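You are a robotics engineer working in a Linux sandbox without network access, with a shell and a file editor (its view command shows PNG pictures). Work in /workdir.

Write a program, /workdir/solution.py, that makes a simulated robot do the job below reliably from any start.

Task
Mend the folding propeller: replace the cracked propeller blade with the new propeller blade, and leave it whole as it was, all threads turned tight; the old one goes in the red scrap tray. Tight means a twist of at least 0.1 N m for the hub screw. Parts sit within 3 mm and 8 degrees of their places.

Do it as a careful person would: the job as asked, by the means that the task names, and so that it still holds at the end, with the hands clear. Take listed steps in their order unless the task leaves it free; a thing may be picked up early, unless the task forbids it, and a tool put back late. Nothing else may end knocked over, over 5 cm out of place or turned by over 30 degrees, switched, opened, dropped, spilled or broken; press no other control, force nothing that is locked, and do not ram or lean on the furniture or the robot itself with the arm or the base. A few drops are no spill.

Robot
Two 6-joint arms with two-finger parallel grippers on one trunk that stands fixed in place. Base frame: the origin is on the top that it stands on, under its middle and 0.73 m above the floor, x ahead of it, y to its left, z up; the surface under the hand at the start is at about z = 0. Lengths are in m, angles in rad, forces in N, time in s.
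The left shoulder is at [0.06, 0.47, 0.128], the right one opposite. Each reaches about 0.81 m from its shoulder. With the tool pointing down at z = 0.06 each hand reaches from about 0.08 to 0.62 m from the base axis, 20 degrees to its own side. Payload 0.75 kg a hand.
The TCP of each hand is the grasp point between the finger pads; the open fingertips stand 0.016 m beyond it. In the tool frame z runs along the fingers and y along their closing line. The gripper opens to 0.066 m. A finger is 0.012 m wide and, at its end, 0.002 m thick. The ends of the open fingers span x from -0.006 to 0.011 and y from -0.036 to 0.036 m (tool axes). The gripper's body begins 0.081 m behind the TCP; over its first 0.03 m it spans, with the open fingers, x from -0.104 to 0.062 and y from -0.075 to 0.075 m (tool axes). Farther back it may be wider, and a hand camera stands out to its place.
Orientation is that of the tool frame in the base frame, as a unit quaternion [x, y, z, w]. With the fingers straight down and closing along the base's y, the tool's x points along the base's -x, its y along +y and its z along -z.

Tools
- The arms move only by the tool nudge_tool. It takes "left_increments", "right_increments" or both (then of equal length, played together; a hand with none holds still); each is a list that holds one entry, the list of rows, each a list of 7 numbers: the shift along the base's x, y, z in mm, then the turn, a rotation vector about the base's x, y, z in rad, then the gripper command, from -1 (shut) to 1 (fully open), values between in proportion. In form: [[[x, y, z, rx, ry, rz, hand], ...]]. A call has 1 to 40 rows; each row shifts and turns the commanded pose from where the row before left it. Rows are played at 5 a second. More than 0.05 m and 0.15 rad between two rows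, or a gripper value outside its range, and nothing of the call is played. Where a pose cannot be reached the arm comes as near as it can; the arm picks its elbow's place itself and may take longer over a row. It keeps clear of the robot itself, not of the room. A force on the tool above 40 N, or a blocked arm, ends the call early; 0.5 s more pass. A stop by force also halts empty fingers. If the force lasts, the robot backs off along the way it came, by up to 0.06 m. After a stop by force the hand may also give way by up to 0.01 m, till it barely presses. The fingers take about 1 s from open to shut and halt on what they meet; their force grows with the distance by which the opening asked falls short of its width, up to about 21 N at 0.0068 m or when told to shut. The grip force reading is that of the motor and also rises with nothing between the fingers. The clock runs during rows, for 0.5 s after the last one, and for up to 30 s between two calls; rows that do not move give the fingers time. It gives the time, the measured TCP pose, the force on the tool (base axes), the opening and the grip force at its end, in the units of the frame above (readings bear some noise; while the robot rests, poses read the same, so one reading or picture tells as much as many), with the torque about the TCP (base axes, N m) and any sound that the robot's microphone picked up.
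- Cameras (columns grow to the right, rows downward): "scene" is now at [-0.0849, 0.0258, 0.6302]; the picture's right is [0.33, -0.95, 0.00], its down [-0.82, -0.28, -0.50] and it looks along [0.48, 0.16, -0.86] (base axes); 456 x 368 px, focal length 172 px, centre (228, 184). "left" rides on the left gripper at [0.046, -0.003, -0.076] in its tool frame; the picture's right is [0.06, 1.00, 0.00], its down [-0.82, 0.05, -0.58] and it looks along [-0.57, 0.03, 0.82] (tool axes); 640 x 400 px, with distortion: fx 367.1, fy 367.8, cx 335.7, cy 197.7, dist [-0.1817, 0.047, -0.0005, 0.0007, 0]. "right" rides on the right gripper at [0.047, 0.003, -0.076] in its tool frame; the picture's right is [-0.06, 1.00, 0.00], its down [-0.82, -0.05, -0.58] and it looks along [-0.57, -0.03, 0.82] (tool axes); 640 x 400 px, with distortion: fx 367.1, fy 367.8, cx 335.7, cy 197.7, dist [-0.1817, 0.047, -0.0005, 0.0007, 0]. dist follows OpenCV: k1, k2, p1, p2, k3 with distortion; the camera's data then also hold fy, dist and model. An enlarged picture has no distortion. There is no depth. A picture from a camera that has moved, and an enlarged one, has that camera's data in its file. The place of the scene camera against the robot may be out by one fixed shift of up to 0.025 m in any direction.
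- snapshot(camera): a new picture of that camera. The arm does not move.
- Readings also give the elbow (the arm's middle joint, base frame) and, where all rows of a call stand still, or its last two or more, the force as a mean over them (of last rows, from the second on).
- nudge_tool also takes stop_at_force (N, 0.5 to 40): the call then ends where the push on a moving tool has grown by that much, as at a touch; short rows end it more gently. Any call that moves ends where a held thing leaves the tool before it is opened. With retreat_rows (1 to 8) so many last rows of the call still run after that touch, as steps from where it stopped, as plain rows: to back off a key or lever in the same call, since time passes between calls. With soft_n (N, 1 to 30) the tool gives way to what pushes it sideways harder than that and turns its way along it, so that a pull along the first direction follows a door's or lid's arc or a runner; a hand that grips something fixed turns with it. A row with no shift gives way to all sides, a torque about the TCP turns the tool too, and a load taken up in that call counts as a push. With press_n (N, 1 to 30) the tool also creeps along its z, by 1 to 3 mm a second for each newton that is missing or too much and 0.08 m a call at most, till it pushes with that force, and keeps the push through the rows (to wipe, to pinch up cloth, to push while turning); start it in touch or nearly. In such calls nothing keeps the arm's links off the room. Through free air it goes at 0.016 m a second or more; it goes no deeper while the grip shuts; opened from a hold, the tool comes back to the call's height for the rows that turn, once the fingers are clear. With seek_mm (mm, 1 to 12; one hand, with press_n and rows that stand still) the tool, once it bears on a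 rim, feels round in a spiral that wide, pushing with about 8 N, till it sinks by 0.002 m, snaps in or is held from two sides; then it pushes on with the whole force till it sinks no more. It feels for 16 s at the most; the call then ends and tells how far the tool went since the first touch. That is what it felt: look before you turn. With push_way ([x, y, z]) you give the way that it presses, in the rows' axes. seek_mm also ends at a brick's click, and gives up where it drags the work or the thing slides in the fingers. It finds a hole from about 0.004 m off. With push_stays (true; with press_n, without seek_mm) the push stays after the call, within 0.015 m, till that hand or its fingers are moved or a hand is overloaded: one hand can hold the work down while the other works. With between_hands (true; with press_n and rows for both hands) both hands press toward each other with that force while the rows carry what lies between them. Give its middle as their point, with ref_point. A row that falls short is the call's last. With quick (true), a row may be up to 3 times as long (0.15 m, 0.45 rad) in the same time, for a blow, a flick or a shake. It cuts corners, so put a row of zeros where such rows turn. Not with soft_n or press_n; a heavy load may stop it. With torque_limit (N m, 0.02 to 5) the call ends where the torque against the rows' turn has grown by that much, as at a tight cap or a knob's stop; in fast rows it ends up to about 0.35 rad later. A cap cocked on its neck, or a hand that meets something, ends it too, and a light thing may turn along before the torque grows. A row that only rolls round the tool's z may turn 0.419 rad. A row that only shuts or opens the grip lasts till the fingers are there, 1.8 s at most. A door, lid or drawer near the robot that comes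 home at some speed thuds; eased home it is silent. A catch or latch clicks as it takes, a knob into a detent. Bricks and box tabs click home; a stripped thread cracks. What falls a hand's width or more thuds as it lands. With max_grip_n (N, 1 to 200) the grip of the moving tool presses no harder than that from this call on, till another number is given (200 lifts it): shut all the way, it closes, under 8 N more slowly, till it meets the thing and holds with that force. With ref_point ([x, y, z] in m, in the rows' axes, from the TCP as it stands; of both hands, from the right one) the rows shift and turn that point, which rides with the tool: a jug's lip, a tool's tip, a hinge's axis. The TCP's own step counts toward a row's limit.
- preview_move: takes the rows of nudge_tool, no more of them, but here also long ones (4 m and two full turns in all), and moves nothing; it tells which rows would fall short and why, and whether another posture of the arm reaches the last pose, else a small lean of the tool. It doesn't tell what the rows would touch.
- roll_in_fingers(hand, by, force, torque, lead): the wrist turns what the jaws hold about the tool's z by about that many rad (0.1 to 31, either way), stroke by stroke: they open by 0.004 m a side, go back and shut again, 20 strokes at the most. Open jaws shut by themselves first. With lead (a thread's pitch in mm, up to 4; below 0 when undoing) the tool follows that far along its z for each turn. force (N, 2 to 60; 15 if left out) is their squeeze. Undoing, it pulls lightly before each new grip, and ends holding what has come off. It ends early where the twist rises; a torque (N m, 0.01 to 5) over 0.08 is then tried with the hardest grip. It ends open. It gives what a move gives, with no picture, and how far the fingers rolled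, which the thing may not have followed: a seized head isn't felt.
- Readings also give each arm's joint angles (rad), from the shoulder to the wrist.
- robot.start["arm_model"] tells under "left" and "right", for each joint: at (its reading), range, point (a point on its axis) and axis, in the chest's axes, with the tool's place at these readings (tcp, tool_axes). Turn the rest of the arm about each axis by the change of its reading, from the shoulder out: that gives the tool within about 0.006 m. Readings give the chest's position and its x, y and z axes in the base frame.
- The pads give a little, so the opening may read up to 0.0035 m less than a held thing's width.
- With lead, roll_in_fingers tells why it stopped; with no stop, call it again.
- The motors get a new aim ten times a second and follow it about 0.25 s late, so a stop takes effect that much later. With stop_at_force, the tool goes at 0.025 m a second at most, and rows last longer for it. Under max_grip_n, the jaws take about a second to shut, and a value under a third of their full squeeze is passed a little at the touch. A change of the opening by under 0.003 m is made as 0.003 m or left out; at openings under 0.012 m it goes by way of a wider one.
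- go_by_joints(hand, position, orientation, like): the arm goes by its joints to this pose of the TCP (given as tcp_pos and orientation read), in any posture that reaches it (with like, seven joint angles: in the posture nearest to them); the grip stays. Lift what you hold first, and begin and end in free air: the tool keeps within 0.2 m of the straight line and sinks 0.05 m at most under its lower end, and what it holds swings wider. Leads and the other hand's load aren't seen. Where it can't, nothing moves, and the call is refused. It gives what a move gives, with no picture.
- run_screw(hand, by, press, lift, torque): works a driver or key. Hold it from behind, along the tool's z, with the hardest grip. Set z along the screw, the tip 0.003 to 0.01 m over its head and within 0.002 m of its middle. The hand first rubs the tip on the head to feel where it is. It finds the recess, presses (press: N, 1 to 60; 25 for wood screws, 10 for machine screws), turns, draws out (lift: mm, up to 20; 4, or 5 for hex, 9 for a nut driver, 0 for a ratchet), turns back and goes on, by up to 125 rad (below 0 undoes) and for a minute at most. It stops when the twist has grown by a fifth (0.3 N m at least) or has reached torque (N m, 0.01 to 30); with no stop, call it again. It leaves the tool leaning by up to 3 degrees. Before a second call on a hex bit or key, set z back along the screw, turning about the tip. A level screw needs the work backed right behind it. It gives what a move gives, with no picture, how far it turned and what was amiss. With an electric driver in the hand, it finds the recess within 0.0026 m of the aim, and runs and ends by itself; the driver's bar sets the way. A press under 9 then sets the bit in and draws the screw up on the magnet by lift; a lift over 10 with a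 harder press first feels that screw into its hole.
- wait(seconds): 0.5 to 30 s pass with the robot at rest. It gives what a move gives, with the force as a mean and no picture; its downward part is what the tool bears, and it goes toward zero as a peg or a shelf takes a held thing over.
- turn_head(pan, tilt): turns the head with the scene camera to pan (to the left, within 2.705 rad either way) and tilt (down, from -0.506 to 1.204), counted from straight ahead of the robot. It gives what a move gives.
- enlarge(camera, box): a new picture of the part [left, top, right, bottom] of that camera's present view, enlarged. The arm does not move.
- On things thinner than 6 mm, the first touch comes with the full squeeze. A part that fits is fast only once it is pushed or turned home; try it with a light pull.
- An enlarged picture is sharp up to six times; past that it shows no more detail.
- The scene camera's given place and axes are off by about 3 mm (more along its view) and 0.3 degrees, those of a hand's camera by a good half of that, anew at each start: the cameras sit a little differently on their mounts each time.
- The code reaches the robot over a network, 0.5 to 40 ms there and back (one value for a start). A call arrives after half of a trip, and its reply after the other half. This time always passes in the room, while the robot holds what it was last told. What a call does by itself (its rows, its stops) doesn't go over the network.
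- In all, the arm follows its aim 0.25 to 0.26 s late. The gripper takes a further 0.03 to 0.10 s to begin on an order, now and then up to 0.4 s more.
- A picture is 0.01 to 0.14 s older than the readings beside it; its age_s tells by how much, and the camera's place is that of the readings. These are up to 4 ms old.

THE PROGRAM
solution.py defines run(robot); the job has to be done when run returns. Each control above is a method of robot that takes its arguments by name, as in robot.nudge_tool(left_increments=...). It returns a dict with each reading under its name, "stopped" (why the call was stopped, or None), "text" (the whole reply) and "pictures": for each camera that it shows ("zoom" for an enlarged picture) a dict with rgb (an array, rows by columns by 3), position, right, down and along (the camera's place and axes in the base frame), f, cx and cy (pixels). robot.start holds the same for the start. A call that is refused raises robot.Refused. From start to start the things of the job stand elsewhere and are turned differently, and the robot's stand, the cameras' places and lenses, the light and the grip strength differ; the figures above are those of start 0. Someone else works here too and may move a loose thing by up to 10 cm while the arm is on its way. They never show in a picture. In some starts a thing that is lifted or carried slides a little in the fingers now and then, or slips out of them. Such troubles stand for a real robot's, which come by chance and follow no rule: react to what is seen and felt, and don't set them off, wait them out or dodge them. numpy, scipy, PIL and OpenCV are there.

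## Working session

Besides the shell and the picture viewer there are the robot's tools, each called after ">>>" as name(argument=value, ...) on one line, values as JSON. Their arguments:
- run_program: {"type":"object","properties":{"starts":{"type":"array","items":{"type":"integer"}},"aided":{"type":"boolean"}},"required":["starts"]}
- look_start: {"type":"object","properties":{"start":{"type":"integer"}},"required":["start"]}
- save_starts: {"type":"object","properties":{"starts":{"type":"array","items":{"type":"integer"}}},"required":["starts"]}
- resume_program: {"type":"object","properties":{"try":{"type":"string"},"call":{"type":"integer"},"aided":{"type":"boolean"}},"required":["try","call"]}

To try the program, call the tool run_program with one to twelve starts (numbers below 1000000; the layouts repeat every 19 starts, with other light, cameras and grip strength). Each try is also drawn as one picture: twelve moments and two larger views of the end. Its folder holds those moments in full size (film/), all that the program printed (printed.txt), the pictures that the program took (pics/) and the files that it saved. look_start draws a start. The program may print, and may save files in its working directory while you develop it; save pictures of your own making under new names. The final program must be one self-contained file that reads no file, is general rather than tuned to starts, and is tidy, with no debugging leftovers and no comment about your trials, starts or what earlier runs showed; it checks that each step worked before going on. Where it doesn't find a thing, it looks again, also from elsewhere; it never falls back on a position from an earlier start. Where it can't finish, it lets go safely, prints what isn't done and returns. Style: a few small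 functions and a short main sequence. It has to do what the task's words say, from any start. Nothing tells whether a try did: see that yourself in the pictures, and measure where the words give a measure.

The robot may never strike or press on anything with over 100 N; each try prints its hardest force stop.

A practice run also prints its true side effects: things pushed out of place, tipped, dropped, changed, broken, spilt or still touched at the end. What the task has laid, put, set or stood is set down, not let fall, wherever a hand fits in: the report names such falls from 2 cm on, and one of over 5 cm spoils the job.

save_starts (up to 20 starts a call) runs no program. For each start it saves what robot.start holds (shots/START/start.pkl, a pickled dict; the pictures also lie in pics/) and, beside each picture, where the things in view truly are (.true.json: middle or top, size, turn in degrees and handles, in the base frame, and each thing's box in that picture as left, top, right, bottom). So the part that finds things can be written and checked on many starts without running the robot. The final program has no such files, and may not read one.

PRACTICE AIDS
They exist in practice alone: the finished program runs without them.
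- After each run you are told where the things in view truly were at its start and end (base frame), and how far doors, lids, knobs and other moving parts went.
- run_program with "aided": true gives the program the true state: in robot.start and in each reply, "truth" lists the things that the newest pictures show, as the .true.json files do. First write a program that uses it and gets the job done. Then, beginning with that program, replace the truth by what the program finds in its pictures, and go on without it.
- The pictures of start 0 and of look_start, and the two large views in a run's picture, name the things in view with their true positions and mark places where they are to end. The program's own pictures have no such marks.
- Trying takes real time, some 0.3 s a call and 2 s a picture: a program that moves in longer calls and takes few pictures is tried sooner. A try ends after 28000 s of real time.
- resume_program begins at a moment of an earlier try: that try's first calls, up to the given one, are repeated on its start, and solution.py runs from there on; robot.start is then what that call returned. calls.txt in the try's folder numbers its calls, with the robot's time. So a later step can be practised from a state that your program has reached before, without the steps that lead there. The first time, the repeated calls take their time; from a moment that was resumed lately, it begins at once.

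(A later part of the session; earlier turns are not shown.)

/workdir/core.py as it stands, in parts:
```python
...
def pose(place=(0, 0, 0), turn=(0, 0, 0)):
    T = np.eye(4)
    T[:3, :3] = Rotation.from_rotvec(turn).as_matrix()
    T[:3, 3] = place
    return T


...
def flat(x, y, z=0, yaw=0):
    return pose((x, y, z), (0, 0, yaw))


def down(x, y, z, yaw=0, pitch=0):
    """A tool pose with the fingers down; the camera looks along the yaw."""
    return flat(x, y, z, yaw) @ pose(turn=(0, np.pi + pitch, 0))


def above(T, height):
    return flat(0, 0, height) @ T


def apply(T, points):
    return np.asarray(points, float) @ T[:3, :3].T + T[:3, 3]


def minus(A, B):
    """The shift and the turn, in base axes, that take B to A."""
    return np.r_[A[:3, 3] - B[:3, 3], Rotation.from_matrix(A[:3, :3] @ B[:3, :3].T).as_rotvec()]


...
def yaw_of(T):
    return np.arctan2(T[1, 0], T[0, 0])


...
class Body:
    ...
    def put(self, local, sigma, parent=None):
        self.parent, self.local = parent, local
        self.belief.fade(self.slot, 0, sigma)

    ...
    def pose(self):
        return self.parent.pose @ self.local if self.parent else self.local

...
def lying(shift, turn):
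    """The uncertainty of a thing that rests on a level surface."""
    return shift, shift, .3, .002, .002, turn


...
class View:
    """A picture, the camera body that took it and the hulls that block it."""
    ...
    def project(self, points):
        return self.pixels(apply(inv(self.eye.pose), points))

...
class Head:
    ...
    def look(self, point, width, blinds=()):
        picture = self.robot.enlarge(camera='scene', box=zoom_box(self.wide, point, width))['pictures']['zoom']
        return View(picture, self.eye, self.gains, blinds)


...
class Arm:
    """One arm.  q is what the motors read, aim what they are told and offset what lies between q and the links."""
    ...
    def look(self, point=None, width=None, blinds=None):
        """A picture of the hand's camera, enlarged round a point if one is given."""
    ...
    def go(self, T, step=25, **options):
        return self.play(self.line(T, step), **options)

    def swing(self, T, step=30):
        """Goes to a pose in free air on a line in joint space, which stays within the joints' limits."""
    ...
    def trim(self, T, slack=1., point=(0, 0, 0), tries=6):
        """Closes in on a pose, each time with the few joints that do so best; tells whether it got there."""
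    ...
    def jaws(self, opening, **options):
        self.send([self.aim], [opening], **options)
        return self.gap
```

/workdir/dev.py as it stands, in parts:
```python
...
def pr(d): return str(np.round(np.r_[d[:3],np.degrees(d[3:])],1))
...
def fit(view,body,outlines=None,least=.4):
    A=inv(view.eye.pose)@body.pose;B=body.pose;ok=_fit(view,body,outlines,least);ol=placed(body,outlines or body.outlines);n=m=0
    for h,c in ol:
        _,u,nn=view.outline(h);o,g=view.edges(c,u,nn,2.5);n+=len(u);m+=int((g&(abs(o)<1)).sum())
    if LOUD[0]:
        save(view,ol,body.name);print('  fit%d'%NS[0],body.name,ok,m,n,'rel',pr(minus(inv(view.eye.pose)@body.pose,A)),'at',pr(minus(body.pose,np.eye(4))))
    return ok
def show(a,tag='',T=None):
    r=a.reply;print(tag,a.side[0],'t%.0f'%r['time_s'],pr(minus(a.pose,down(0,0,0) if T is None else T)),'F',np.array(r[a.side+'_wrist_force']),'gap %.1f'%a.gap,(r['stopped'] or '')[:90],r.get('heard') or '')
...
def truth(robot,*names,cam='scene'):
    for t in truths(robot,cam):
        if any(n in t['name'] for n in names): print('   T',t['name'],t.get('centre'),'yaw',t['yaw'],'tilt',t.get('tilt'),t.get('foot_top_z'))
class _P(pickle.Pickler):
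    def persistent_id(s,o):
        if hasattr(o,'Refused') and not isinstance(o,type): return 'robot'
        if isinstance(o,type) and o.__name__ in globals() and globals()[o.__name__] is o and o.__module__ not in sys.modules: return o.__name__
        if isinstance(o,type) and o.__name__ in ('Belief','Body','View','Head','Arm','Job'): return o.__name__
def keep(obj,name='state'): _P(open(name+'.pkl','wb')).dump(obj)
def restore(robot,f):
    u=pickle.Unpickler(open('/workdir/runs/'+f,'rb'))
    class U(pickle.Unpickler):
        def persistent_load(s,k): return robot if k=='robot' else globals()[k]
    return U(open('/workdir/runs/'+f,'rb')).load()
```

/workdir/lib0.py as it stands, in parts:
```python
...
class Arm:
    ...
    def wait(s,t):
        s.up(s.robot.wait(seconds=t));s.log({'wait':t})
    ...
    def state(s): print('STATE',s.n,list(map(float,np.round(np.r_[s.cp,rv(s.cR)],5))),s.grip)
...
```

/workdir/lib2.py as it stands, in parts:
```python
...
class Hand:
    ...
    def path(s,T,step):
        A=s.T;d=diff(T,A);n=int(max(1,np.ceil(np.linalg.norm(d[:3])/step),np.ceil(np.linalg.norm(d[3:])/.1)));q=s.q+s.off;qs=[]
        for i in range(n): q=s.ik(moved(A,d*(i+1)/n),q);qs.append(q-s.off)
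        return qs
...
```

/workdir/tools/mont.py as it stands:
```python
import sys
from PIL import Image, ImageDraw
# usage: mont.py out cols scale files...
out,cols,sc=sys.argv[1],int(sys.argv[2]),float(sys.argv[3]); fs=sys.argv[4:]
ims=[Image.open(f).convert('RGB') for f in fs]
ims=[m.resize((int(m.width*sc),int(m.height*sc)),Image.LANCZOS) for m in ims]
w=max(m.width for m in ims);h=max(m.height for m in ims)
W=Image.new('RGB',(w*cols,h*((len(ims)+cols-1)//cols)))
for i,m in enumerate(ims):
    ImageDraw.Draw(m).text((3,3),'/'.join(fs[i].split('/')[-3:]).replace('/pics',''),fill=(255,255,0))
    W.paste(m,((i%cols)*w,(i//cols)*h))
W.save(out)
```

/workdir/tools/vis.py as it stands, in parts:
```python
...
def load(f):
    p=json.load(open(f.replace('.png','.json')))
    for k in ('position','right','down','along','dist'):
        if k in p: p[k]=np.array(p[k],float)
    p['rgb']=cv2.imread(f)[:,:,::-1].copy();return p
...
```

View /tmp/m.png

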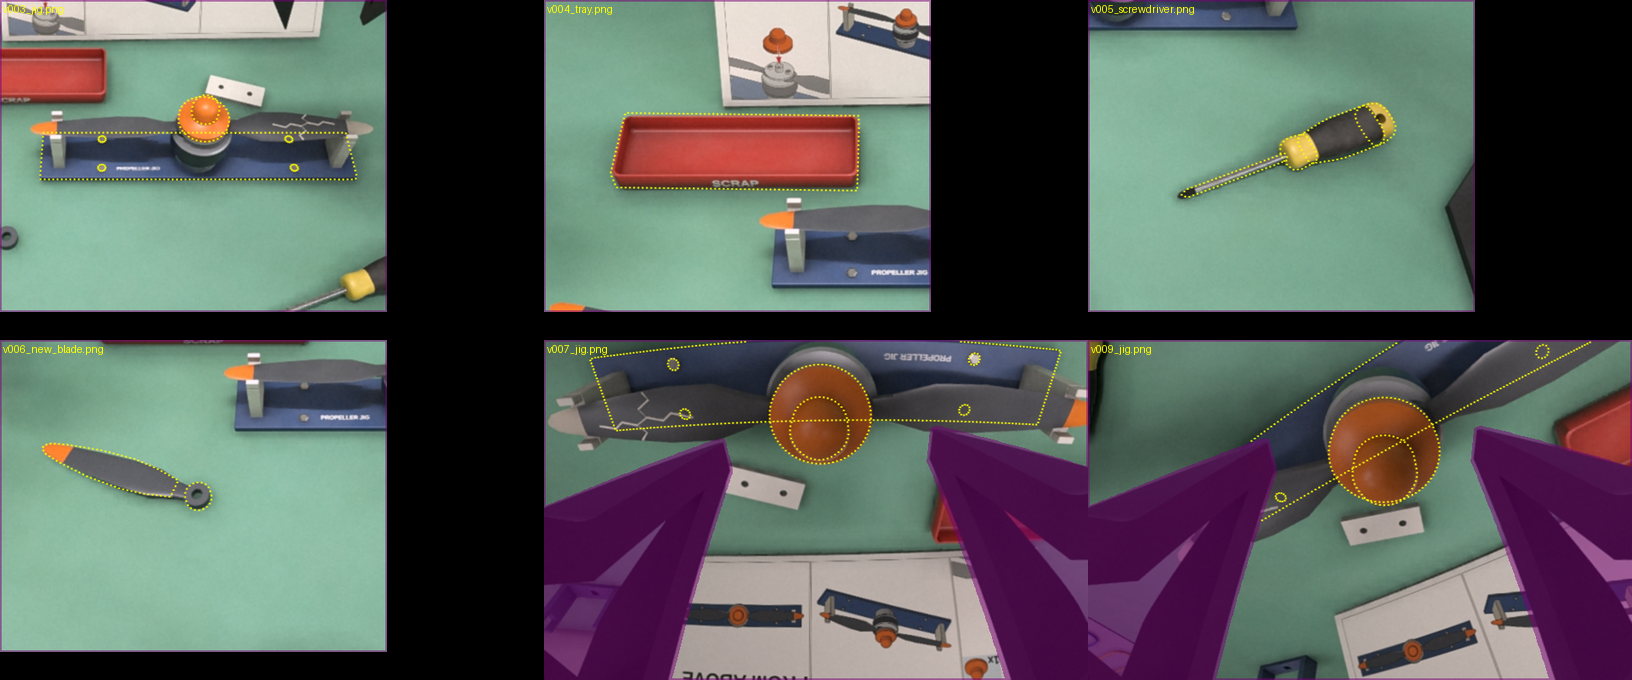

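```bash
cd /workdir && n=$(wc -l < lib2.py); for r in 038 039 040; do echo "== $r"; awk '/^def run/{f=1} f' runs/${r}_start0/solution.py | cut -c1-230 | head -40; cut -c1-200 runs/${r}_start0/printed.txt | tail -22; done; grep -n "def follow" -A12 lib2.py
```

```text
== 038
def run(robot):
    R=Hand(robot,'right',robot.start['arm_model']);lay=pickle.load(open('/workdir/layouts.pkl','rb'));seen=set()
    def ok(*Ts):
        A=R.read;rows=[]
        for T in Ts: d=diff(T,A);A=T;rows.append([*map(float,d[:3]*1e3),*map(float,d[3:]),1.])
        r=robot.preview_move(right_increments=[rows]);t=r['text']
        import re;k=re.sub(r'[-\d.]+','#',t)
        if k not in seen: seen.add(k);print(list(r),t)
        return 'every row is in reach' in t.lower()
    for i,g in enumerate(lay):
        if 'drv' not in g: continue
        x,y,a=g['drv'];D=pose([x,y,0],Rz(np.radians(a)));s=''
        for flip in (0,1):
            for p in (0,.3,.6):
                T=D@tool(-26,0,12,np.pi*flip,-p*(1-2*flip)*-1)@pose([0,0,-.008]);
                if (T[:3,2]@D[:3,0])<-.01: T=D@tool(-26,0,12,np.pi*flip,-p*(1-2*flip))@pose([0,0,-.008])
                s+='Y' if ok(up(T,150),T) else '-'
            s+=' '
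        print(i,g['drv'],s)
0 (0.115, -0.178, 106.0) YYY -YY 
['stopped', 'text', 'right hand would fall short', 'pictures'] right hand would fall short: row 2 (row 2: the arm would meet the robot's body; short by 0.035 m and 0.0 rad; no clear posture reaches th
1 (0.173, -0.236, 78.0) YYY YY- 
2 (0.377, -0.308, 45.0) YYY YYY 
['stopped', 'text', 'right hand would fall short', 'pictures'] right hand would fall short: row 1, 2 (row 1: joint 6 at its end (1 is at the shoulder); short by 0.042 m and 0.332 rad; no clear posture
3 (0.115, -0.156, 61.0) --- --- 
4 (0.269, -0.349, 114.0) YYY YYY 
5 (0.134, -0.133, 118.0) YYY YYY 
6 (0.156, -0.258, 78.0) YY- YY- 
['stopped', 'text', 'right hand would fall short', 'pictures'] right hand would fall short: row 1, 2 (row 1: joint 6 at its end (1 is at the shoulder); short by 0.03 m and 0.297 rad; another posture o
7 (0.175, -0.215, 52.0) YY- --- 
8 (0.165, -0.235, 67.0) YYY --- 
9 (0.037, -0.174, 102.0) --- --- 
10 (0.143, -0.237, 109.0) YYY YYY 
11 (0.24, -0.141, 92.0) YYY YYY 
12 (0.127, -0.152, 92.0) YYY -YY 
13 (0.23, -0.281, 114.0) YYY YYY 
14 (0.126, -0.173, 122.0) YYY YYY 
15 (0.123, -0.203, 111.0) YYY YYY 
16 (0.229, -0.258, 85.0) YYY YYY 
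17 (0.142, -0.205, 65.0) YY- --- 
18 (0.11, -0.225, 91.0) YYY -Y- 
== 039
def run(robot):
    L,R=restore(robot,'/workdir/runs/026_start0/state.pkl')
    D=pose([.115,-.178,0],Rz(np.radians(106)))
    T=D@tool(-26,-2,14,0,-.5)@pose([0,0,-.008])
    R.go(up(R.T,25));R.go(up(T,25));R.go(T,step=.01);R.show('at',T);R.trim(T,2,tries=3);R.jaw(44);R.jaw(0);R.show('shut',T);save(R.view())
    R.go(up(T,200));truth(robot,'driver')
    def P(p,z): return tool(150,-190,z,-.26,p)@pose([0,0,-.008])
    R.go(P(1.07,170));R.go(P(1.07,142),step=.01);R.show('over',P(1.07,128));truth(robot,'driver');save(R.view())
    k=dict(press_n=4,push_way=[0,0,-1])
    R.play([R.q]*5,**k);R.show('down',P(1.07,128));truth(robot,'driver')
    R.follow([P(p,128) for p in np.linspace(1.07,0,31)],**k);R.show('piv',P(0,128));truth(robot,'driver');save(R.view())
    R.go(up(R.T,60));truth(robot,'driver');save(R.view())
    R.sync(tool(170,-170,260,0));R.show('s')
    aim=np.array([0,0,.136])
    H=pose([.305,0,0]);M=at(H,HUB)
    T=H@tool(0,-18,100+136,1.)
    R.go(up(T,5));R.go(T);R.show('over',T);save(R.view());v=R.locate(M,v=R.view(apply(R.T,aim),60),mm=20,reaches=(6,4,3,2),sig=(.004,.002));save(v,M);R.show('over',T)
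    save(R.view(apply(R.T,aim),30));truth(robot,'driver')
    keep(L,R)
at r t134 [ 2.5  0.   0.1 -0.2  0.2 -0.5] F [3.3 0.1 5.4] M [-0.1   0.24  0.14] gap 0.066 0.0  
shut r t138 [ 1.6  0.9  0.1  0.3  0.1 -0.1] F [ 4.5 -1.9  6.9] M [ 0.01 -0.34 -0.09] gap 0.0299 21.0  
   T cross screwdriver [0.106, -0.18, 0.208] [0.204, 0.034, 0.031] yaw 113.0 tilt 3 [0.19, 0.226]
over r t147 [ 0.1  0.4 13.7 -0.2  0.2 -0.4] F [0.9 1.6 3.3] M [0.   0.28 0.07] gap 0.0299 21.0  
   T cross screwdriver [0.155, -0.193, 0.103] [0.204, 0.034, 0.031] yaw 64.0 tilt 89 [0.0, 0.206]
down r t148 [ 0.5  0.3 12.4 -0.1  0.5 -0.7] F [3.7 1.9 8.7] M [-0.12  0.02  0.06] gap 0.0299 21.0  
   T cross screwdriver [0.156, -0.193, 0.102] [0.204, 0.034, 0.031] yaw 68.0 tilt 90 [-0.001, 0.205]
piv r t155 [-5.  -1.6 13.3  2.   0.7 -2.7] F [0.9 6.8 8.7] M [-0.17  0.46  0.  ] gap 0.0283 20.5  
   T cross screwdriver [0.152, -0.195, 0.102] [0.204, 0.034, 0.031] yaw 43.0 tilt 88 [-0.001, 0.205]
   T cross screwdriver [0.152, -0.198, 0.154] [0.204, 0.034, 0.031] yaw 33.0 tilt 88 [0.05, 0.257]
s r t157 [ 168.  -172.2  253.6   -0.9    0.6   -0.2] F [-3.1 -8.3 -8.5] M [ 0.34 -0.02  0.  ] gap 0.0283 21.3  
over r t161 [ 0.4  1.7 -0.6  0.6 -0.1  0.3] F [ 9.  16.6  4. ] M [-0.07  0.12  0.02] gap 0.0283 21.2  
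over r t161 [ 3.7  5.4  2.1  0.6 -0.   0.2] F [ 9.  16.6  4. ] M [-0.07  0.12  0.02] gap 0.0283 21.2  
   T cross screwdriver [0.306, -0.012, 0.193] [0.204, 0.034, 0.031] yaw 86.0 tilt 87 [0.09, 0.297]
== 040
def run(robot):
    L,R=restore(robot,'/workdir/runs/039_start0/state.pkl')
    def yaw(): 
        t=robot.snapshot(camera='right')['truth'];return [a['yaw'] for a in t if a['name']=='hub screw'],[(a['centre'],a['tilt']) for a in t if 'driver' in a['name']]
    aim=np.array([0,0,.136])
    v=R.view(apply(R.T,aim),30);C=inv(R.T)@v.T
    d=C[:3,:3]@np.r_[(np.array((383,113))-v.c)/v.f,1];tip=C[:3,3]+d*(.147-C[2,3])/d[2];print(tip)
    H=pose([.305,0,0]);M=at(H,HUB)
    def S(z): return H@tool(0,-18,z,1.)@pose(-tip)
    def tp(): return (apply(inv(H)@R.T,tip)*1e3).round(1)
    def look():
        T0=R.T;v=R.locate(M,v=R.view(apply(R.T,aim),60),mm=10,reaches=(6,4,3,2),sig=(.004,.002));save(v,M);print('look',pr(diff(R.T,T0)),'tip',tp())
    for z in (88,84):
        T=S(z);R.go(T);R.trim(T,1,ref=tip,tries=4);look()
    R.trim(T,1,ref=tip,tries=4);look();R.tip=tip;keep(L,R);print('t',R.r['time_s'])
    for i in range(8):
        R.send([R.c+[0,-.005,0,0,0,0]],[R.grip]);print(tp(),((R.c-R.q)*1e3).round(0),R.F,yaw()[1])
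        if R.c[1]-R.q[1]<-.024: break
    look()
    for i in range(20):
        R.roll((.12,0),rate=.04);print(i,'J6 %.3f lag %.0f Mz %.2f'%(R.j[5],(R.c[5]-R.j[5])*1e3,R.M@R.read[:3,2]),R.gap,tp(),*yaw())
        if R.c[5]-R.j[5]>.035 or R.gap<.02: break
    look()
look [ 0.6  0.2 -0.3  0.1  0.2  0.1] tip [ -0.5 -16.   89.2]
0 J6 0.188 lag 6 Mz -0.06 0.0283 [ -1.1 -15.8  88.8] [-90.0, -90.0] [([0.31, -0.016, 0.19], 86)]
1 J6 0.309 lag 5 Mz -0.04 0.0283 [ -1.2 -15.4  89.8] [-90.0, -90.0] [([0.31, -0.017, 0.192], 86)]
2 J6 0.431 lag 3 Mz -0.04 0.0283 [ -1.1 -14.   91.1] [-90.0, -90.0] [([0.31, -0.016, 0.193], 86)]
3 J6 0.552 lag 2 Mz -0.05 0.0283 [ -0.9 -12.5  89.1] [-90.0, -90.0] [([0.311, -0.016, 0.191], 86)]
4 J6 0.670 lag 4 Mz -0.02 0.0283 [ -0.1 -12.7  91.6] [-90.0, -90.0] [([0.311, -0.017, 0.193], 86)]
5 J6 0.791 lag 3 Mz -0.02 0.0283 [ -0.2 -11.   93.4] [-90.0, -90.0] [([0.311, -0.017, 0.195], 86)]
6 J6 0.909 lag 5 Mz -0.02 0.0283 [-0.6 -9.6 91.3] [-90.0, -90.0] [([0.31, -0.017, 0.193], 87)]
7 J6 1.028 lag 6 Mz 0.02 0.0283 [ 0.5 -8.9 89.7] [-90.0, -90.0] [([0.311, -0.017, 0.191], 87)]
8 J6 1.150 lag 4 Mz -0.02 0.0283 [ 1.9 -8.3 93.8] [-90.0, -90.0] [([0.311, -0.017, 0.195], 87)]
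9 J6 1.269 lag 5 Mz -0.04 0.0283 [ 3.  -8.6 92.2] [-90.0, -90.0] [([0.312, -0.018, 0.194], 87)]
10 J6 1.389 lag 5 Mz -0.03 0.0283 [ 3.  -7.5 92. ] [-90.0, -90.0] [([0.311, -0.018, 0.193], 87)]
11 J6 1.506 lag 8 Mz -0.06 0.0283 [ 4.2 -7.3 93.1] [-90.0, -90.0] [([0.312, -0.018, 0.195], 87)]
12 J6 1.625 lag 9 Mz -0.03 0.0283 [ 4.9 -6.5 95.9] [-90.0, -90.0] [([0.311, -0.018, 0.197], 88)]
13 J6 1.749 lag 5 Mz -0.05 0.0283 [ 5.7 -5.6 92.8] [-90.0, -90.0] [([0.311, -0.018, 0.194], 88)]
14 J6 1.871 lag 3 Mz -0.02 0.0283 [ 7.6 -6.  93. ] [-90.0, -90.0] [([0.312, -0.018, 0.194], 88)]
15 J6 1.993 lag 1 Mz -0.02 0.0283 [ 8.7 -6.8 93.8] [-90.0, -90.0] [([0.312, -0.019, 0.195], 88)]
16 J6 2.107 lag 7 Mz -0.00 0.0283 [ 9.1 -6.8 94.2] [-90.0, -90.0] [([0.312, -0.019, 0.195], 89)]
17 J6 2.225 lag 9 Mz -0.02 0.0283 [ 9.8 -6.6 95.7] [-90.0, -90.0] [([0.311, -0.019, 0.197], 89)]
18 J6 2.349 lag 5 Mz -0.01 0.0283 [11.7 -5.5 93.1] [-90.0, -90.0] [([0.312, -0.018, 0.194], 89)]
19 J6 2.471 lag 3 Mz -0.02 0.0283 [11.5 -7.4 91.7] [-90.0, -90.0] [([0.311, -0.019, 0.193], 89)]
look [ 0.  -2.9  1.5 -0.1 -0.1 -0.1] tip [ 11.9 -10.5  93.2]
133:    def follow(s,Ts,**k):
134-        q=s.q+s.off;qs=[]
135-        for T in Ts: q=s.ik(T,q);qs.append(q)
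136-        return s.play([s.q+a-qs[0] for a in qs[1:]],**k)
137-    def roll(s,*steps,rate=.14,**k):
138-        cs=[];gs=[];c=s.c
139-        for a,w in steps:
140-            n=max(1,int(np.ceil(abs(a)/rate)))
141-            for i in range(n): c=c+np.r_[0,0,0,0,0,a/n];cs.append(c);gs.append(np.clip(w/33-1,-1,1))
142-        return s.send(cs,gs,**k)
143-    def path(s,T,step):
144-        A=s.T;d=diff(T,A);n=int(max(1,np.ceil(np.linalg.norm(d[:3])/step),np.ceil(np.linalg.norm(d[3:])/.1)));q=s.q+s.off;qs=[]
145-        for i in range(n): q=s.ik(moved(A,d*(i+1)/n),q);qs.append(q-s.off)
```

```bash
cd /workdir && python3 - <<'E'
s=open('job.py').read()
s+='''

def middle(thing, outlines):
    points = np.vstack([hull for hull, _ in outlines])
    return apply(thing.pose, (points.min(0) + points.max(0)) / 2)


def sight(arm, thing, outlines=None, width=None, least=.4):
    outlines = outlines or thing.outlines
    return fit(arm.look(middle(thing, outlines), width) if width else arm.look(), thing, outlines, least)


def close_in(arm, thing, goal, heights, outlines=None, width=None, slack=1.):
    """Goes down to a pose that is given in the thing's axes, looking at the thing on the way."""
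    for height in heights:
        arm.go(above(thing.pose @ goal, height))
        if not sight(arm, thing, outlines, width, .25):
            return False
    arm.go(thing.pose @ goal, 8)
    return arm.trim(thing.pose @ goal, slack)


def attach(thing, arm, sigma):
    thing.put(inv(arm.pose) @ thing.pose, sigma, arm)


def detach(thing):
    thing.put(flat(*thing.pose[:2, 3], 0, yaw_of(thing.pose)), lying(3, .05))
'''
open('job.py','w').write(s)
s=open('dev.py').read()
s=s.replace("('Belief','Body','View','Head','Arm','Job')","('Belief','Body','View','Head','Arm','Bench')")
open('dev.py','w').write(s)
E
cat > e.py <<'E'
def run(robot):
    b=restore(robot,'042_start10/state.pkl');R=b.right;cap=b.cap
    cap.put(pose((0,0,75)),np.zeros(6),b.jig)
    R.opening=44
    print(close_in(R,cap,down(0,0,33),(45,18),width=110));show(R,'at',cap.pose@down(0,0,33))
    R.jaws(0);show(R,'shut');attach(cap,R,(1,1,1,.02,.02,.02))
    R.go(above(R.pose,40),5);show(R,'up');sight(R,cap,width=110)
    spot=flat(300,-370)
    R.swing(above(spot,110)@inv(cap.local));R.go(above(spot,10)@inv(cap.local));R.trim(above(spot,5)@inv(cap.local),2);truth(robot,'cap',cam='right')
    R.go(above(spot,-2)@inv(cap.local),3);show(R,'set');truth(robot,'cap',cam='right');R.jaws(44);detach(cap);R.go(above(R.pose,100))
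    print(cap.pose[:3,3])
    D=b.driver;G=down(-26,0,14,0,-.5)@pose((0,0,-8));R.opening=66
    R.swing(above(D.pose@G,90));print(close_in(R,D,G,(90,35),slack=1.5));show(R,'at',D.pose@G);b.home=D.pose
    R.jaws(44);R.jaws(0);show(R,'shut',D.pose@G);attach(D,R,(3,1,2,.05,.05,.05));R.go(above(R.pose,100));sight(R,D);print(pr(minus(inv(D.local),G)));truth(robot,'driver')
    keep(b)
E
./mk
```

```text
(no output)
```

>>> resume_program(try="042_start10", call=32, aided=true)

```text
start 10: the program ran to its end; ended at 49 s after 36 calls; force stops 1, the hardest at 40 N; side effects: pr driver is still touched; picture: runs/043_start10/film.png
truly, at the start (base frame, m): propeller blade middle [0.305, -0.004, 0.067], turned 90.0 degrees; propeller blade middle [0.228, 0.184, 0.005], turned 71.0 degrees; hub plate middle [0.305, -0.1, 0.08], turned -90.0 degrees; spinner cap middle [0.305, -0.1, 0.094], turned -90.0 degrees; cracked propeller blade middle [0.305, -0.196, 0.067], turned -90.0 degrees; scrap top [0.42, 0.12, 0.004], turned -90.0 degrees; red scrap tray middle [0.42, 0.12, 0.011], turned -90.0 degrees; screw block middle [0.4, -0.156, 0.004], turned -108.0 degrees; cross screwdriver middle [0.143, -0.237, 0.015], turned 109.0 degrees; propeller leaflet middle [0.583, -0.066, 0.133], turned -89.0 degrees; camera lens middle [0.41, 0.355, 0.015], turned -90.0 degrees; lens cap middle [0.225, 0.355, 0.006], turned -90.0 degrees; gimbal yoke middle [0.57, -0.43, 0.033], turned -92.0 degrees
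truly, at the end (base frame, m): propeller blade middle [0.305, -0.004, 0.067], turned 90.0 degrees; propeller blade middle [0.228, 0.184, 0.005], turned 71.0 degrees; hub plate middle [0.305, -0.1, 0.08], turned -90.0 degrees; spinner cap middle [0.293, -0.369, 0.018], turned -80.0 degrees; cracked propeller blade middle [0.305, -0.196, 0.067], turned -90.0 degrees; scrap top [0.42, 0.12, 0.004], turned -90.0 degrees; cross screwdriver middle [0.143, -0.234, 0.117], turned 100.0 degrees; lens cap middle [0.225, 0.355, 0.006], turned -90.0 degrees; camera lens middle [0.41, 0.355, 0.015], turned -90.0 degrees; large silver thumb nut middle [0.225, 0.43, 0.007], turned -90.0 degrees; survey camera middle [0.41, 0.465, 0.022], turned -90.0 degrees; pan motor middle [0.225, 0.505, 0.01], turned -90.0 degrees; screw block middle [0.4, -0.156, 0.004], turned -108.0 degrees; red scrap tray middle [0.42, 0.12, 0.011], turned -90.0 degrees; gimbal mounting plate middle [0.31, 0.63, 0.024], turned -90.0 degrees; gimbal leaflet middle [0.58, 0.63, 0.133], turned -90.0 degrees
  fit1 cap True 176 280 rel [ 0.1  0.9 -0.2 -0.1  0.1  0.1] at [ 310.3 -102.2   75.     0.    -0.    -0.1]
  fit2 cap True 170 273 rel [-0.2  0.1  0.1 -0.  -0.  -0. ] at [ 310.3 -102.2   75.     0.    -0.    -0.1]
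True
at r t22 [-0.6 -0.3 -0.2  0.1 -0.6 -0.2] F [2.5 3.8 3.7] gap 43.9  
shut r t24 [ 309.6 -102.   107.7    0.2   -0.8   -0.5] F [0.5 0.1 4.6] gap 27.3  
up r t26 [ 308.6 -103.   144.3   -0.4   -0.4   -0.3] F [ 0.2  0.7 -7.2] gap 27.3  pop
  fit3 cap True 114 192 rel [-0.   0.3  0.2  0.4 -0.1 -0.1] at [ 309.4 -104.   111.4   -0.7    0.8    0.2]
   T spinner cap [0.294, -0.368, 0.021] yaw -80.0 tilt 1 [0.003, 0.039]
   T lens cap [0.225, 0.355, 0.006] yaw -90.0 tilt 0 [0.0, 0.011]
set r t34 [ 297.  -370.2   33.4    0.3   -1.3   -0.4] F [-7.3 -3.2 24.3] gap 26.7  
   T spinner cap [0.293, -0.369, 0.018] yaw -80.0 tilt 0 [0.0, 0.035]
   T lens cap [0.225, 0.355, 0.006] yaw -90.0 tilt 0 [0.0, 0.011]
[ 298.503 -370.264    0.   ]
  fit4 screwdriver True 21 81 rel [-6.4  1.2 -0.2 -0.3 -1.2 -0.5] at [ 145.5 -240.7   -0.    -0.     0.   109.3]
  fit5 screwdriver True 45 167 rel [-3.9 -1.1 -1.1 -0.1 -0.5 -0.1] at [ 147.8 -241.8   -0.2    0.    -0.   109.4]
True
at r t45 [ 0.2 -0.  -0.2 -0.1 -0.4 -0.5] F [ 2.2 -1.9  7.4] gap 65.7  
shut r t47 [-5.  -2.1 -0.5 -0.6  1.  -0.5] F [-1.9 -1.3 -0.5] gap 30.6  
  fit6 screwdriver False 14 196 rel [ 0.1  0.   0.  -0.  -0.  -0. ] at [ 148.9 -238.9  101.3   -0.3   -0.9  109.4]
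[-0.4  5.3 -0.6  1.1  0.3 -0.5]
   T cross screwdriver [0.143, -0.234, 0.117] yaw 100.0 tilt 1 [0.1, 0.133]
```

```bash
cd /workdir/runs/043_start10 && cut -c1-160 calls.txt | tail -38 | awk '{printf "%s | ", $0}'; python3 ../../tools/mont.py /tmp/m.png 3 0.85 v00[1-6]*.png
```

```text
31 14.0 s nudge_tool | 32 14.0 s snapshot | 33 15.6 s nudge_tool | 34 15.7 s enlarge | 35 16.7 s nudge_tool | 36 16.8 s enlarge | 37 18.0 s nudge_tool | 38 18.8 s nudge_tool | 39 19.5 s nudge_tool | 40 20.2 s nudge_tool | 41 21.0 s nudge_tool | 42 21.8 s nudge_tool | 43 22.5 s nudge_tool | 44 23.7 s nudge_tool | 45 25.8 s nudge_tool | 46 25.9 s enlarge | 47 28.7 s nudge_tool | 48 30.2 s nudge_tool | 49 31.0 s nudge_tool | 50 31.8 s nudge_tool | 51 32.5 s nudge_tool | 52 32.5 s snapshot | 53 33.7 s nudge_tool | 54 33.7 s snapshot | 55 34.7 s nudge_tool | 56 36.0 s nudge_tool | 57 40.4 s nudge_tool | 58 41.1 s nudge_tool | 59 41.2 s snapshot | 60 42.5 s nudge_tool | 61 42.5 s snapshot | 62 44.2 s nudge_tool | 63 44.9 s nudge_tool | 64 45.8 s nudge_tool | 65 47.0 s nudge_tool | 66 48.3 s nudge_tool | 67 48.4 s snapshot | 68 48.5 s snapshot | 
```

View /tmp/m.png

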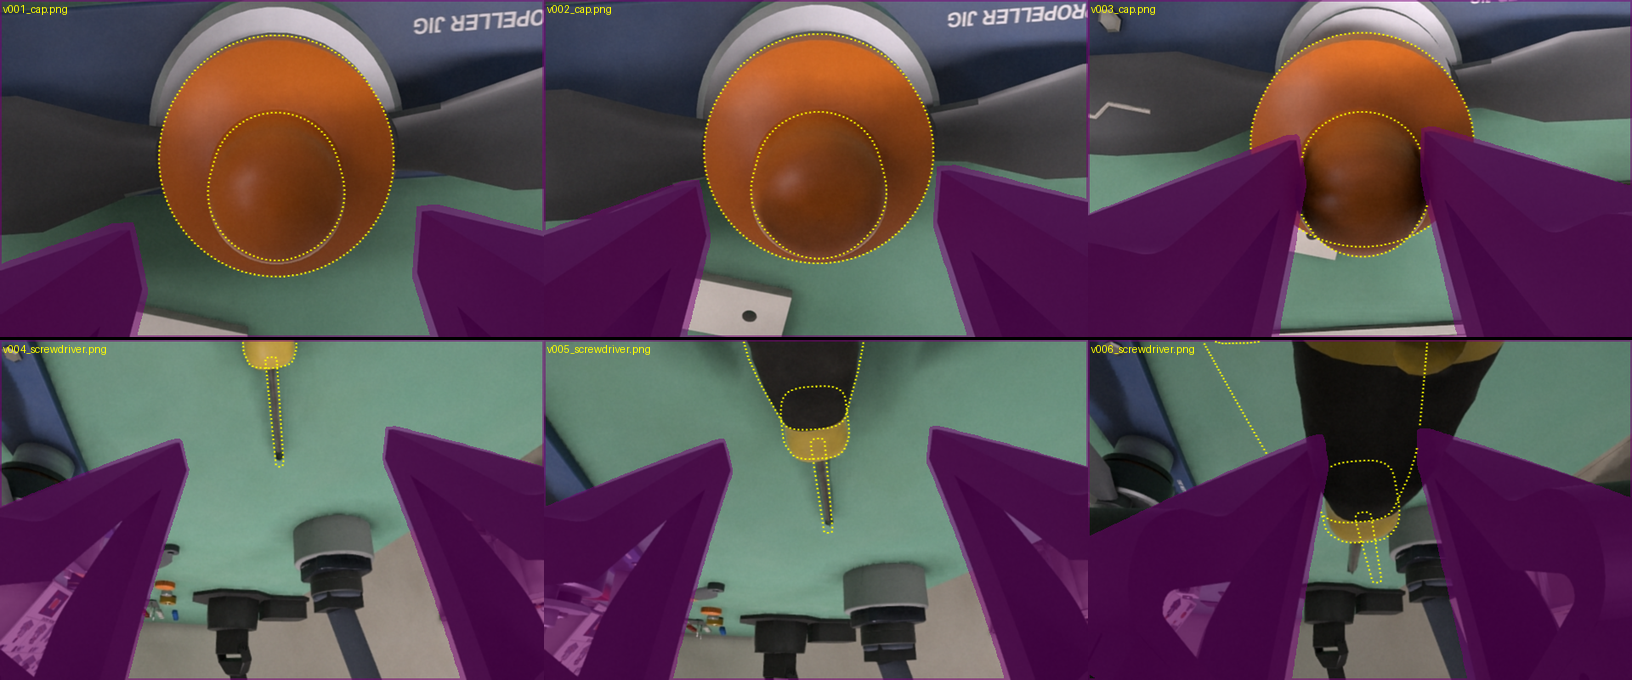

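```bash
cd /workdir && cat >> dev.py <<'E'
_take=Arm.take
def _t(s,r):
    if r.get('stopped') or r.get('heard'): print('  !!',s.side,'t%.1f'%r['time_s'],(r.get('stopped') or '')[:110],r.get('heard') or '')
    return _take(s,r)
Arm.take=_t
E
cat > e.py <<'E'
def run(robot):
    b=restore(robot,'043_start10/state.pkl');R=b.right;D=b.driver;LOUD[0]=0
    G=down(-26,0,14,0,-.5)@pose((0,0,-8))
    R.go(above(b.home@G,10));R.go(b.home@G,4);R.jaws(66);R.go(above(R.pose,40));truth(robot,'driver')
    D.put(b.home,lying(5,.1))
    for x in (-85,-70,-55,-40,-25,-10):
        R.go(D.pose@down(-60,0,90));sight(R,D,least=.2)
        G=down(x,0,21)
        R.go(above(D.pose@G,30));R.go(D.pose@G,10);R.trim(D.pose@G,2,tries=2);R.jaws(44);R.jaws(0);show(R,'x%d'%x,D.pose@G);truth(robot,'driver');R.jaws(66)
    R.go(D.pose@down(-60,0,90));LOUD[0]=1;sight(R,D,least=.2)
    keep(b)
E
./mk
```

```text
(no output)
```

>>> resume_program(try="043_start10", call=68, aided=true)

```text
start 10: the program ran to its end; ended at 101 s after 59 calls; force stops 2, the hardest at 59 N; side effects: none; picture: runs/044_start10/film.png
truly, at the start (base frame, m): propeller blade middle [0.305, -0.004, 0.067], turned 90.0 degrees; propeller blade middle [0.228, 0.184, 0.005], turned 71.0 degrees; hub plate middle [0.305, -0.1, 0.08], turned -90.0 degrees; spinner cap middle [0.305, -0.1, 0.094], turned -90.0 degrees; cracked propeller blade middle [0.305, -0.196, 0.067], turned -90.0 degrees; scrap top [0.42, 0.12, 0.004], turned -90.0 degrees; red scrap tray middle [0.42, 0.12, 0.011], turned -90.0 degrees; screw block middle [0.4, -0.156, 0.004], turned -108.0 degrees; cross screwdriver middle [0.143, -0.237, 0.015], turned 109.0 degrees; propeller leaflet middle [0.583, -0.066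, 0.133], turned -89.0 degrees; camera lens middle [0.41, 0.355, 0.015], turned -90.0 degrees; lens cap middle [0.225, 0.355, 0.006], turned -90.0 degrees; gimbal yoke middle [0.57, -0.43, 0.033], turned -92.0 degrees
truly, at the end (base frame, m): propeller blade middle [0.305, -0.004, 0.067], turned 90.0 degrees; propeller blade middle [0.228, 0.184, 0.005], turned 71.0 degrees; hub plate middle [0.305, -0.1, 0.08], turned -90.0 degrees; hub screw middle [0.305, -0.118, 0.073], turned -90.0 degrees; cracked propeller blade middle [0.305, -0.196, 0.067], turned -90.0 degrees; scrap top [0.42, 0.12, 0.004], turned -90.0 degrees; cross screwdriver middle [0.14, -0.233, 0.015], turned 99.0 degrees; lens cap middle [0.225, 0.355, 0.006], turned -90.0 degrees; camera lens middle [0.41, 0.355, 0.015], turned -90.0 degrees; large silver thumb nut middle [0.225, 0.43, 0.007], turned -90.0 degrees; survey camera middle [0.41, 0.465, 0.022], turned -90.0 degrees; pan motor middle [0.225, 0.505, 0.01], turned -90.0 degrees; screw block middle [0.4, -0.156, 0.004], turned -108.0 degrees; red scrap tray middle [0.42, 0.12, 0.011], turned -90.0 degrees; gimbal mounting plate middle [0.31, 0.63, 0.024], turned -90.0 degrees; gimbal leaflet middle [0.58, 0.63, 0.133], turned -90.0 degrees
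   T cross screwdriver [0.144, -0.232, 0.015] yaw 102.0 tilt 0 [0.0, 0.031]
x-85 r t60 [ 0.1 -0.7 -1.5 -0.1  0.  -0.2] F [ 0.  -0.9  1.4] gap 24.4  
   T cross screwdriver [0.144, -0.232, 0.015] yaw 99.0 tilt 2 [-0.002, 0.033]
x-70 r t69 [-2.2 -0.7 -1.7 -0.1  0.7  0. ] F [-2.9 -3.   1.5] gap 30.9  
   T cross screwdriver [0.144, -0.232, 0.015] yaw 96.0 tilt 0 [0.0, 0.031]
  !! right t69.7 stopped in row 1 (right hand): the force on the tool passed its limit at 51 N (the readings are from after the 
x-55 r t75 [-1.6 -1.  -0.3 -0.1  0.   0.3] F [1.9 3.6 2.7] gap 32.6  
   T cross screwdriver [0.144, -0.232, 0.015] yaw 96.0 tilt 0 [0.0, 0.031]
x-40 r t82 [-0.5 -0.5 -1.4 -0.2 -0.2 -0. ] F [-1.2 -1.5  1.1] gap 31.2  
   T cross screwdriver [0.144, -0.232, 0.015] yaw 97.0 tilt 0 [0.0, 0.031]
x-25 r t90 [-0.7 -1.5 -1.  -0.4  0.5 -0.4] F [-1.1  0.   1.8] gap 28.9  
   T cross screwdriver [0.143, -0.232, 0.015] yaw 95.0 tilt 0 [0.0, 0.031]
x-10 r t98 [ 0.4 -2.5 -2.3 -0.9  0.3  0.2] F [1.2 2.7 0.3] gap 25.2  
   T cross screwdriver [0.141, -0.233, 0.015] yaw 99.0 tilt 1 [-0.001, 0.031]
  fit1 screwdriver True 38 189 rel [ 3.7 -1.5  0.1  0.2  0.3  0.4] at [ 148.7 -233.1   -0.4    0.    -0.   100.9]
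```

```bash
cd /workdir/runs/044_start10 && cut -c1-160 calls.txt | sed -n '68,100p' | awk '{printf "%s | ", $0}'; cat printed.txt | grep '!!'; ls; python3 ../../tools/mont.py /tmp/m.png 2 1 v001*.png film/$(ls film | tail -1)
```

```text
68 48.5 s snapshot | 69 49.9 s nudge_tool | 70 51.0 s nudge_tool | 71 52.2 s nudge_tool | 72 53.1 s nudge_tool | 73 53.2 s snapshot | 74 54.9 s nudge_tool | 75 55.0 s snapshot | 76 56.1 s nudge_tool | 77 57.5 s nudge_tool | 78 58.4 s nudge_tool | 79 59.5 s nudge_tool | 80 59.6 s snapshot | 81 60.9 s nudge_tool | 82 62.3 s nudge_tool | 83 62.4 s snapshot | 84 63.4 s nudge_tool | 85 64.8 s nudge_tool | 86 65.5 s nudge_tool | 87 66.2 s nudge_tool | 88 67.4 s nudge_tool | 89 68.6 s nudge_tool | 90 68.6 s snapshot | 91 69.7 s nudge_tool | 92 70.8 s nudge_tool | 93 70.9 s snapshot | 94 71.9 s nudge_tool | 95 73.3 s nudge_tool | 96 74.4 s nudge_tool | 97 75.4 s nudge_tool | 98 75.4 s snapshot | 99 76.6 s nudge_tool | 100 77.7 s nudge_tool |   !! right t69.7 stopped in row 1 (right hand): the force on the tool passed its limit at 51 N (the readings are from after the 
calls.txt
film
film.png
pics
printed.txt
solution.py
state.pkl
v001_screwdriver.png
```

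View /tmp/m.png

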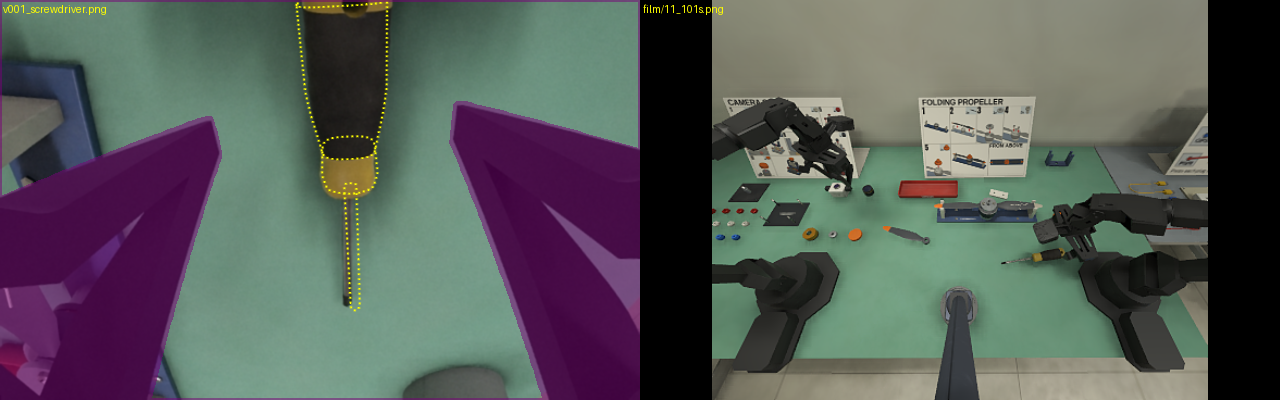

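```bash
cd /workdir && cat > e.py <<'E'
def run(robot):
    def p(r): print(r['time_s'],r['right_tcp_pos'],r['right_joint angles'],r['right_wrist_force'],r['right_moment'],r['right_finger_gap'],r['right_gripper_force'],r['stopped'])
    p(robot.wait(seconds=.5))
    r=robot.nudge_tool(right_increments=[[[0,0,0,0,0,0,1.]]]);p(r)
    p(robot.wait(seconds=.5))
    cv2.imwrite('a.png',robot.snapshot(camera='right')['pictures']['right']['rgb'][:,:,::-1])
    cv2.imwrite('b.png',robot.enlarge(camera='scene',box=[240,180,400,310])['pictures']['zoom']['rgb'][:,:,::-1])
E
./mk
```

```text
(no output)
```

>>> resume_program(try="044_start10", call=90)

```text
start 10: the program ran to its end; ended at 72 s after 5 calls; force stops 1, the hardest at 49 N; side effects: none; picture: runs/045_start10/film.png
truly, at the start (base frame, m): propeller blade middle [0.305, -0.004, 0.067], turned 90.0 degrees; propeller blade middle [0.228, 0.184, 0.005], turned 71.0 degrees; hub plate middle [0.305, -0.1, 0.08], turned -90.0 degrees; spinner cap middle [0.305, -0.1, 0.094], turned -90.0 degrees; cracked propeller blade middle [0.305, -0.196, 0.067], turned -90.0 degrees; scrap top [0.42, 0.12, 0.004], turned -90.0 degrees; red scrap tray middle [0.42, 0.12, 0.011], turned -90.0 degrees; screw block middle [0.4, -0.156, 0.004], turned -108.0 degrees; cross screwdriver middle [0.143, -0.237, 0.015], turned 109.0 degrees; propeller leaflet middle [0.583, -0.066, 0.133], turned -89.0 degrees; camera lens middle [0.41, 0.355, 0.015], turned -90.0 degrees; lens cap middle [0.225, 0.355, 0.006], turned -90.0 degrees; gimbal yoke middle [0.57, -0.43, 0.033], turned -92.0 degrees
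truly, at the end (base frame, m): propeller blade middle [0.305, -0.004, 0.067], turned 90.0 degrees; propeller blade middle [0.228, 0.184, 0.005], turned 71.0 degrees; hub plate middle [0.305, -0.1, 0.08], turned -90.0 degrees; hub screw middle [0.305, -0.082, 0.073], turned -90.0 degrees; hub screw middle [0.305, -0.118, 0.073], turned -90.0 degrees; spinner cap middle [0.293, -0.369, 0.018], turned -89.0 degrees; cracked propeller blade middle [0.305, -0.196, 0.067], turned -90.0 degrees; scrap top [0.42, 0.12, 0.004], turned -90.0 degrees; cross screwdriver middle [0.144, -0.232, 0.015], turned 96.0 degrees; lens cap middle [0.225, 0.355, 0.006], turned -90.0 degrees; camera lens middle [0.41, 0.355, 0.015], turned -90.0 degrees; large silver thumb nut middle [0.225, 0.43, 0.007], turned -90.0 degrees; survey camera middle [0.41, 0.465, 0.022], turned -90.0 degrees; pan motor middle [0.225, 0.505, 0.01], turned -90.0 degrees; screw block middle [0.4, -0.156, 0.004], turned -108.0 degrees; red scrap tray middle [0.42, 0.12, 0.011], turned -90.0 degrees
69.7 [0.1521, -0.3079, 0.0164] [1.021, -0.243, 0.0, 2.625, 0.042, 0.791, -0.702] [-1.2, -2.9, 1.9] [0.36, -0.13, -0.07] 0.0309 32.8 None
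70.8 [0.1386, -0.3102, 0.018] [1.056, -0.257, 0.0, 2.632, 0.072, 0.827, -0.681] [0.6, -1.6, -1.5] [0.16, -0.32, 0.02] 0.0641 1.2 stopped in row 1 (right hand): the force on the tool passed its limit at 49 N (the readings are from after the stop); the commanded pose is now the measured one
71.8 [0.1394, -0.3102, 0.018] [1.052, -0.255, 0.0, 2.632, 0.068, 0.826, -0.682] [-0.8, -3.0, -0.1] [0.07, -0.01, -0.07] 0.0608 0.0 None
```

```bash
cd /workdir/runs/045_start10 && python3 ../../tools/mont.py /tmp/m.png 2 1.2 a.png b.png; grep -n "stop" ../044_start10/printed.txt ../043_start10/printed.txt | cut -c1-400
```

```text
../044_start10/printed.txt:6:  !! right t69.7 stopped in row 1 (right hand): the force on the tool passed its limit at 51 N (the readings are from after the 
```

View /tmp/m.png

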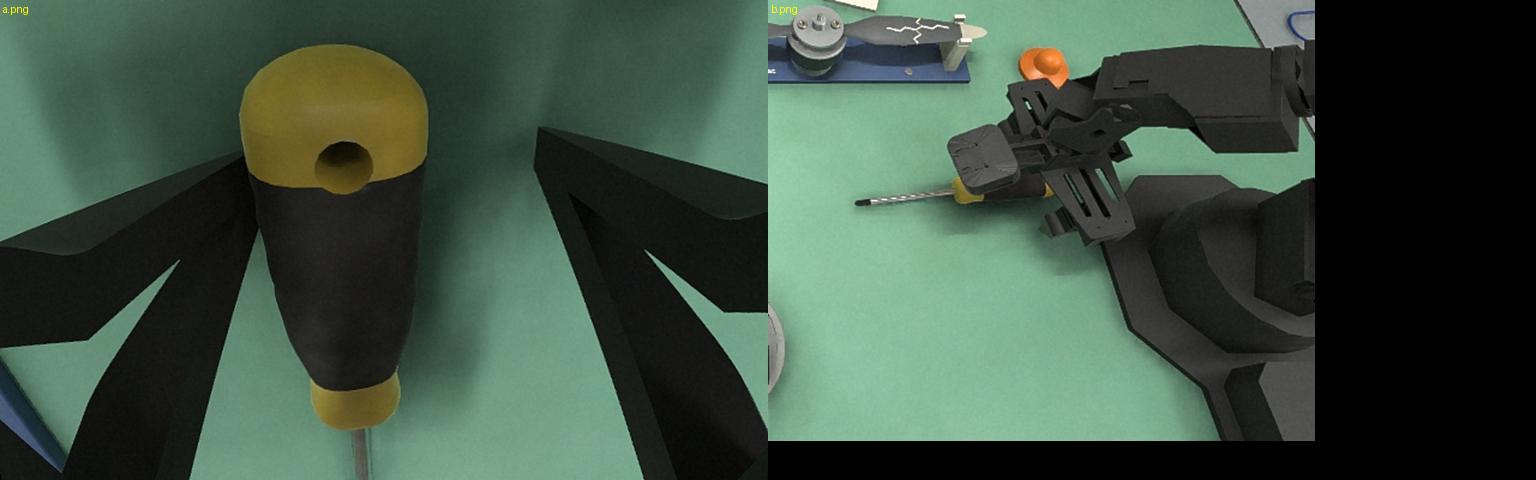

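```bash
cd /workdir; cat > tools/off.py <<'E'
"""offline harness: from off import *"""
import json,glob,sys,os
exec(''.join(open('/workdir/'+f).read() for f in ('core.py','models.py','job.py','dev.py')))
def pic(f):
    d=json.load(open(f[:-4]+'.json'));d['rgb']=cv2.imread(f)[:,:,::-1].copy();return d
def ortho(v,T,xs,ys,z,scale=4):
    X,Y=np.meshgrid(np.arange(*xs,1/scale),np.arange(*ys,1/scale)[::-1]);u=v.project(apply(T,np.dstack([X,Y,X*0+z]))).astype(np.float32)
    im=np.clip(cv2.remap(v.image,u[...,0],u[...,1],cv2.INTER_LINEAR)*1.3,0,255).astype(np.uint8)[:,:,::-1].copy()
    for x in range(int(np.ceil(xs[0]/10)*10),int(xs[1]),10):
        for y in range(int(np.ceil(ys[0]/5)*5),int(ys[1]),5): cv2.circle(im,(int((x-xs[0])*scale),int((ys[1]-y)*scale)),1,(0,255,255) if y else (255,0,255),-1)
        cv2.putText(im,str(x),(int((x-xs[0])*scale)-8,10),0,.33,(255,255,255))
    return im
E
ls runs/044_start10/pics | tail -4; cat runs/044_start10/pics/$(ls runs/044_start10/pics | grep right.json | tail -1) | head -c 600
```

```text
141_scene.json
141_scene.png
144_right.json
144_right.png
{"position": [0.1562, -0.3403, 0.1644], "right": [-0.9972, -0.0689, 0.0277], "down": [-0.04, 0.8123, 0.5818], "along": [-0.0626, 0.5791, -0.8129], "f": 367.1, "cx": 335.7, "cy": 197.7, "fy": 367.8, "dist": [-0.1817, 0.047, -0.0005, 0.0007, 0], "model": "radial", "age_s": 0.033}
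```

```bash
cd /workdir && cat > t1.py <<'E'
import sys;sys.path.insert(0,'tools')
from off import *
b=restore(None,'044_start10/state.pkl');R=b.right
v=View(pic('runs/044_start10/pics/144_right.png'),R.eye,R.gains)
print(v.eye.pose[:3,3],b.driver.pose[:3,3])
T=b.driver.pose@flat(0,0,0,np.radians(-1.5))
im=ortho(v,T,(-105,110),(-25,25),15.5,7);cv2.imwrite('/tmp/m.png',im)
E
python3 t1.py
```

```text
[ 167.233 -332.546  167.138] [ 148.693 -233.073   -0.38 ]
```

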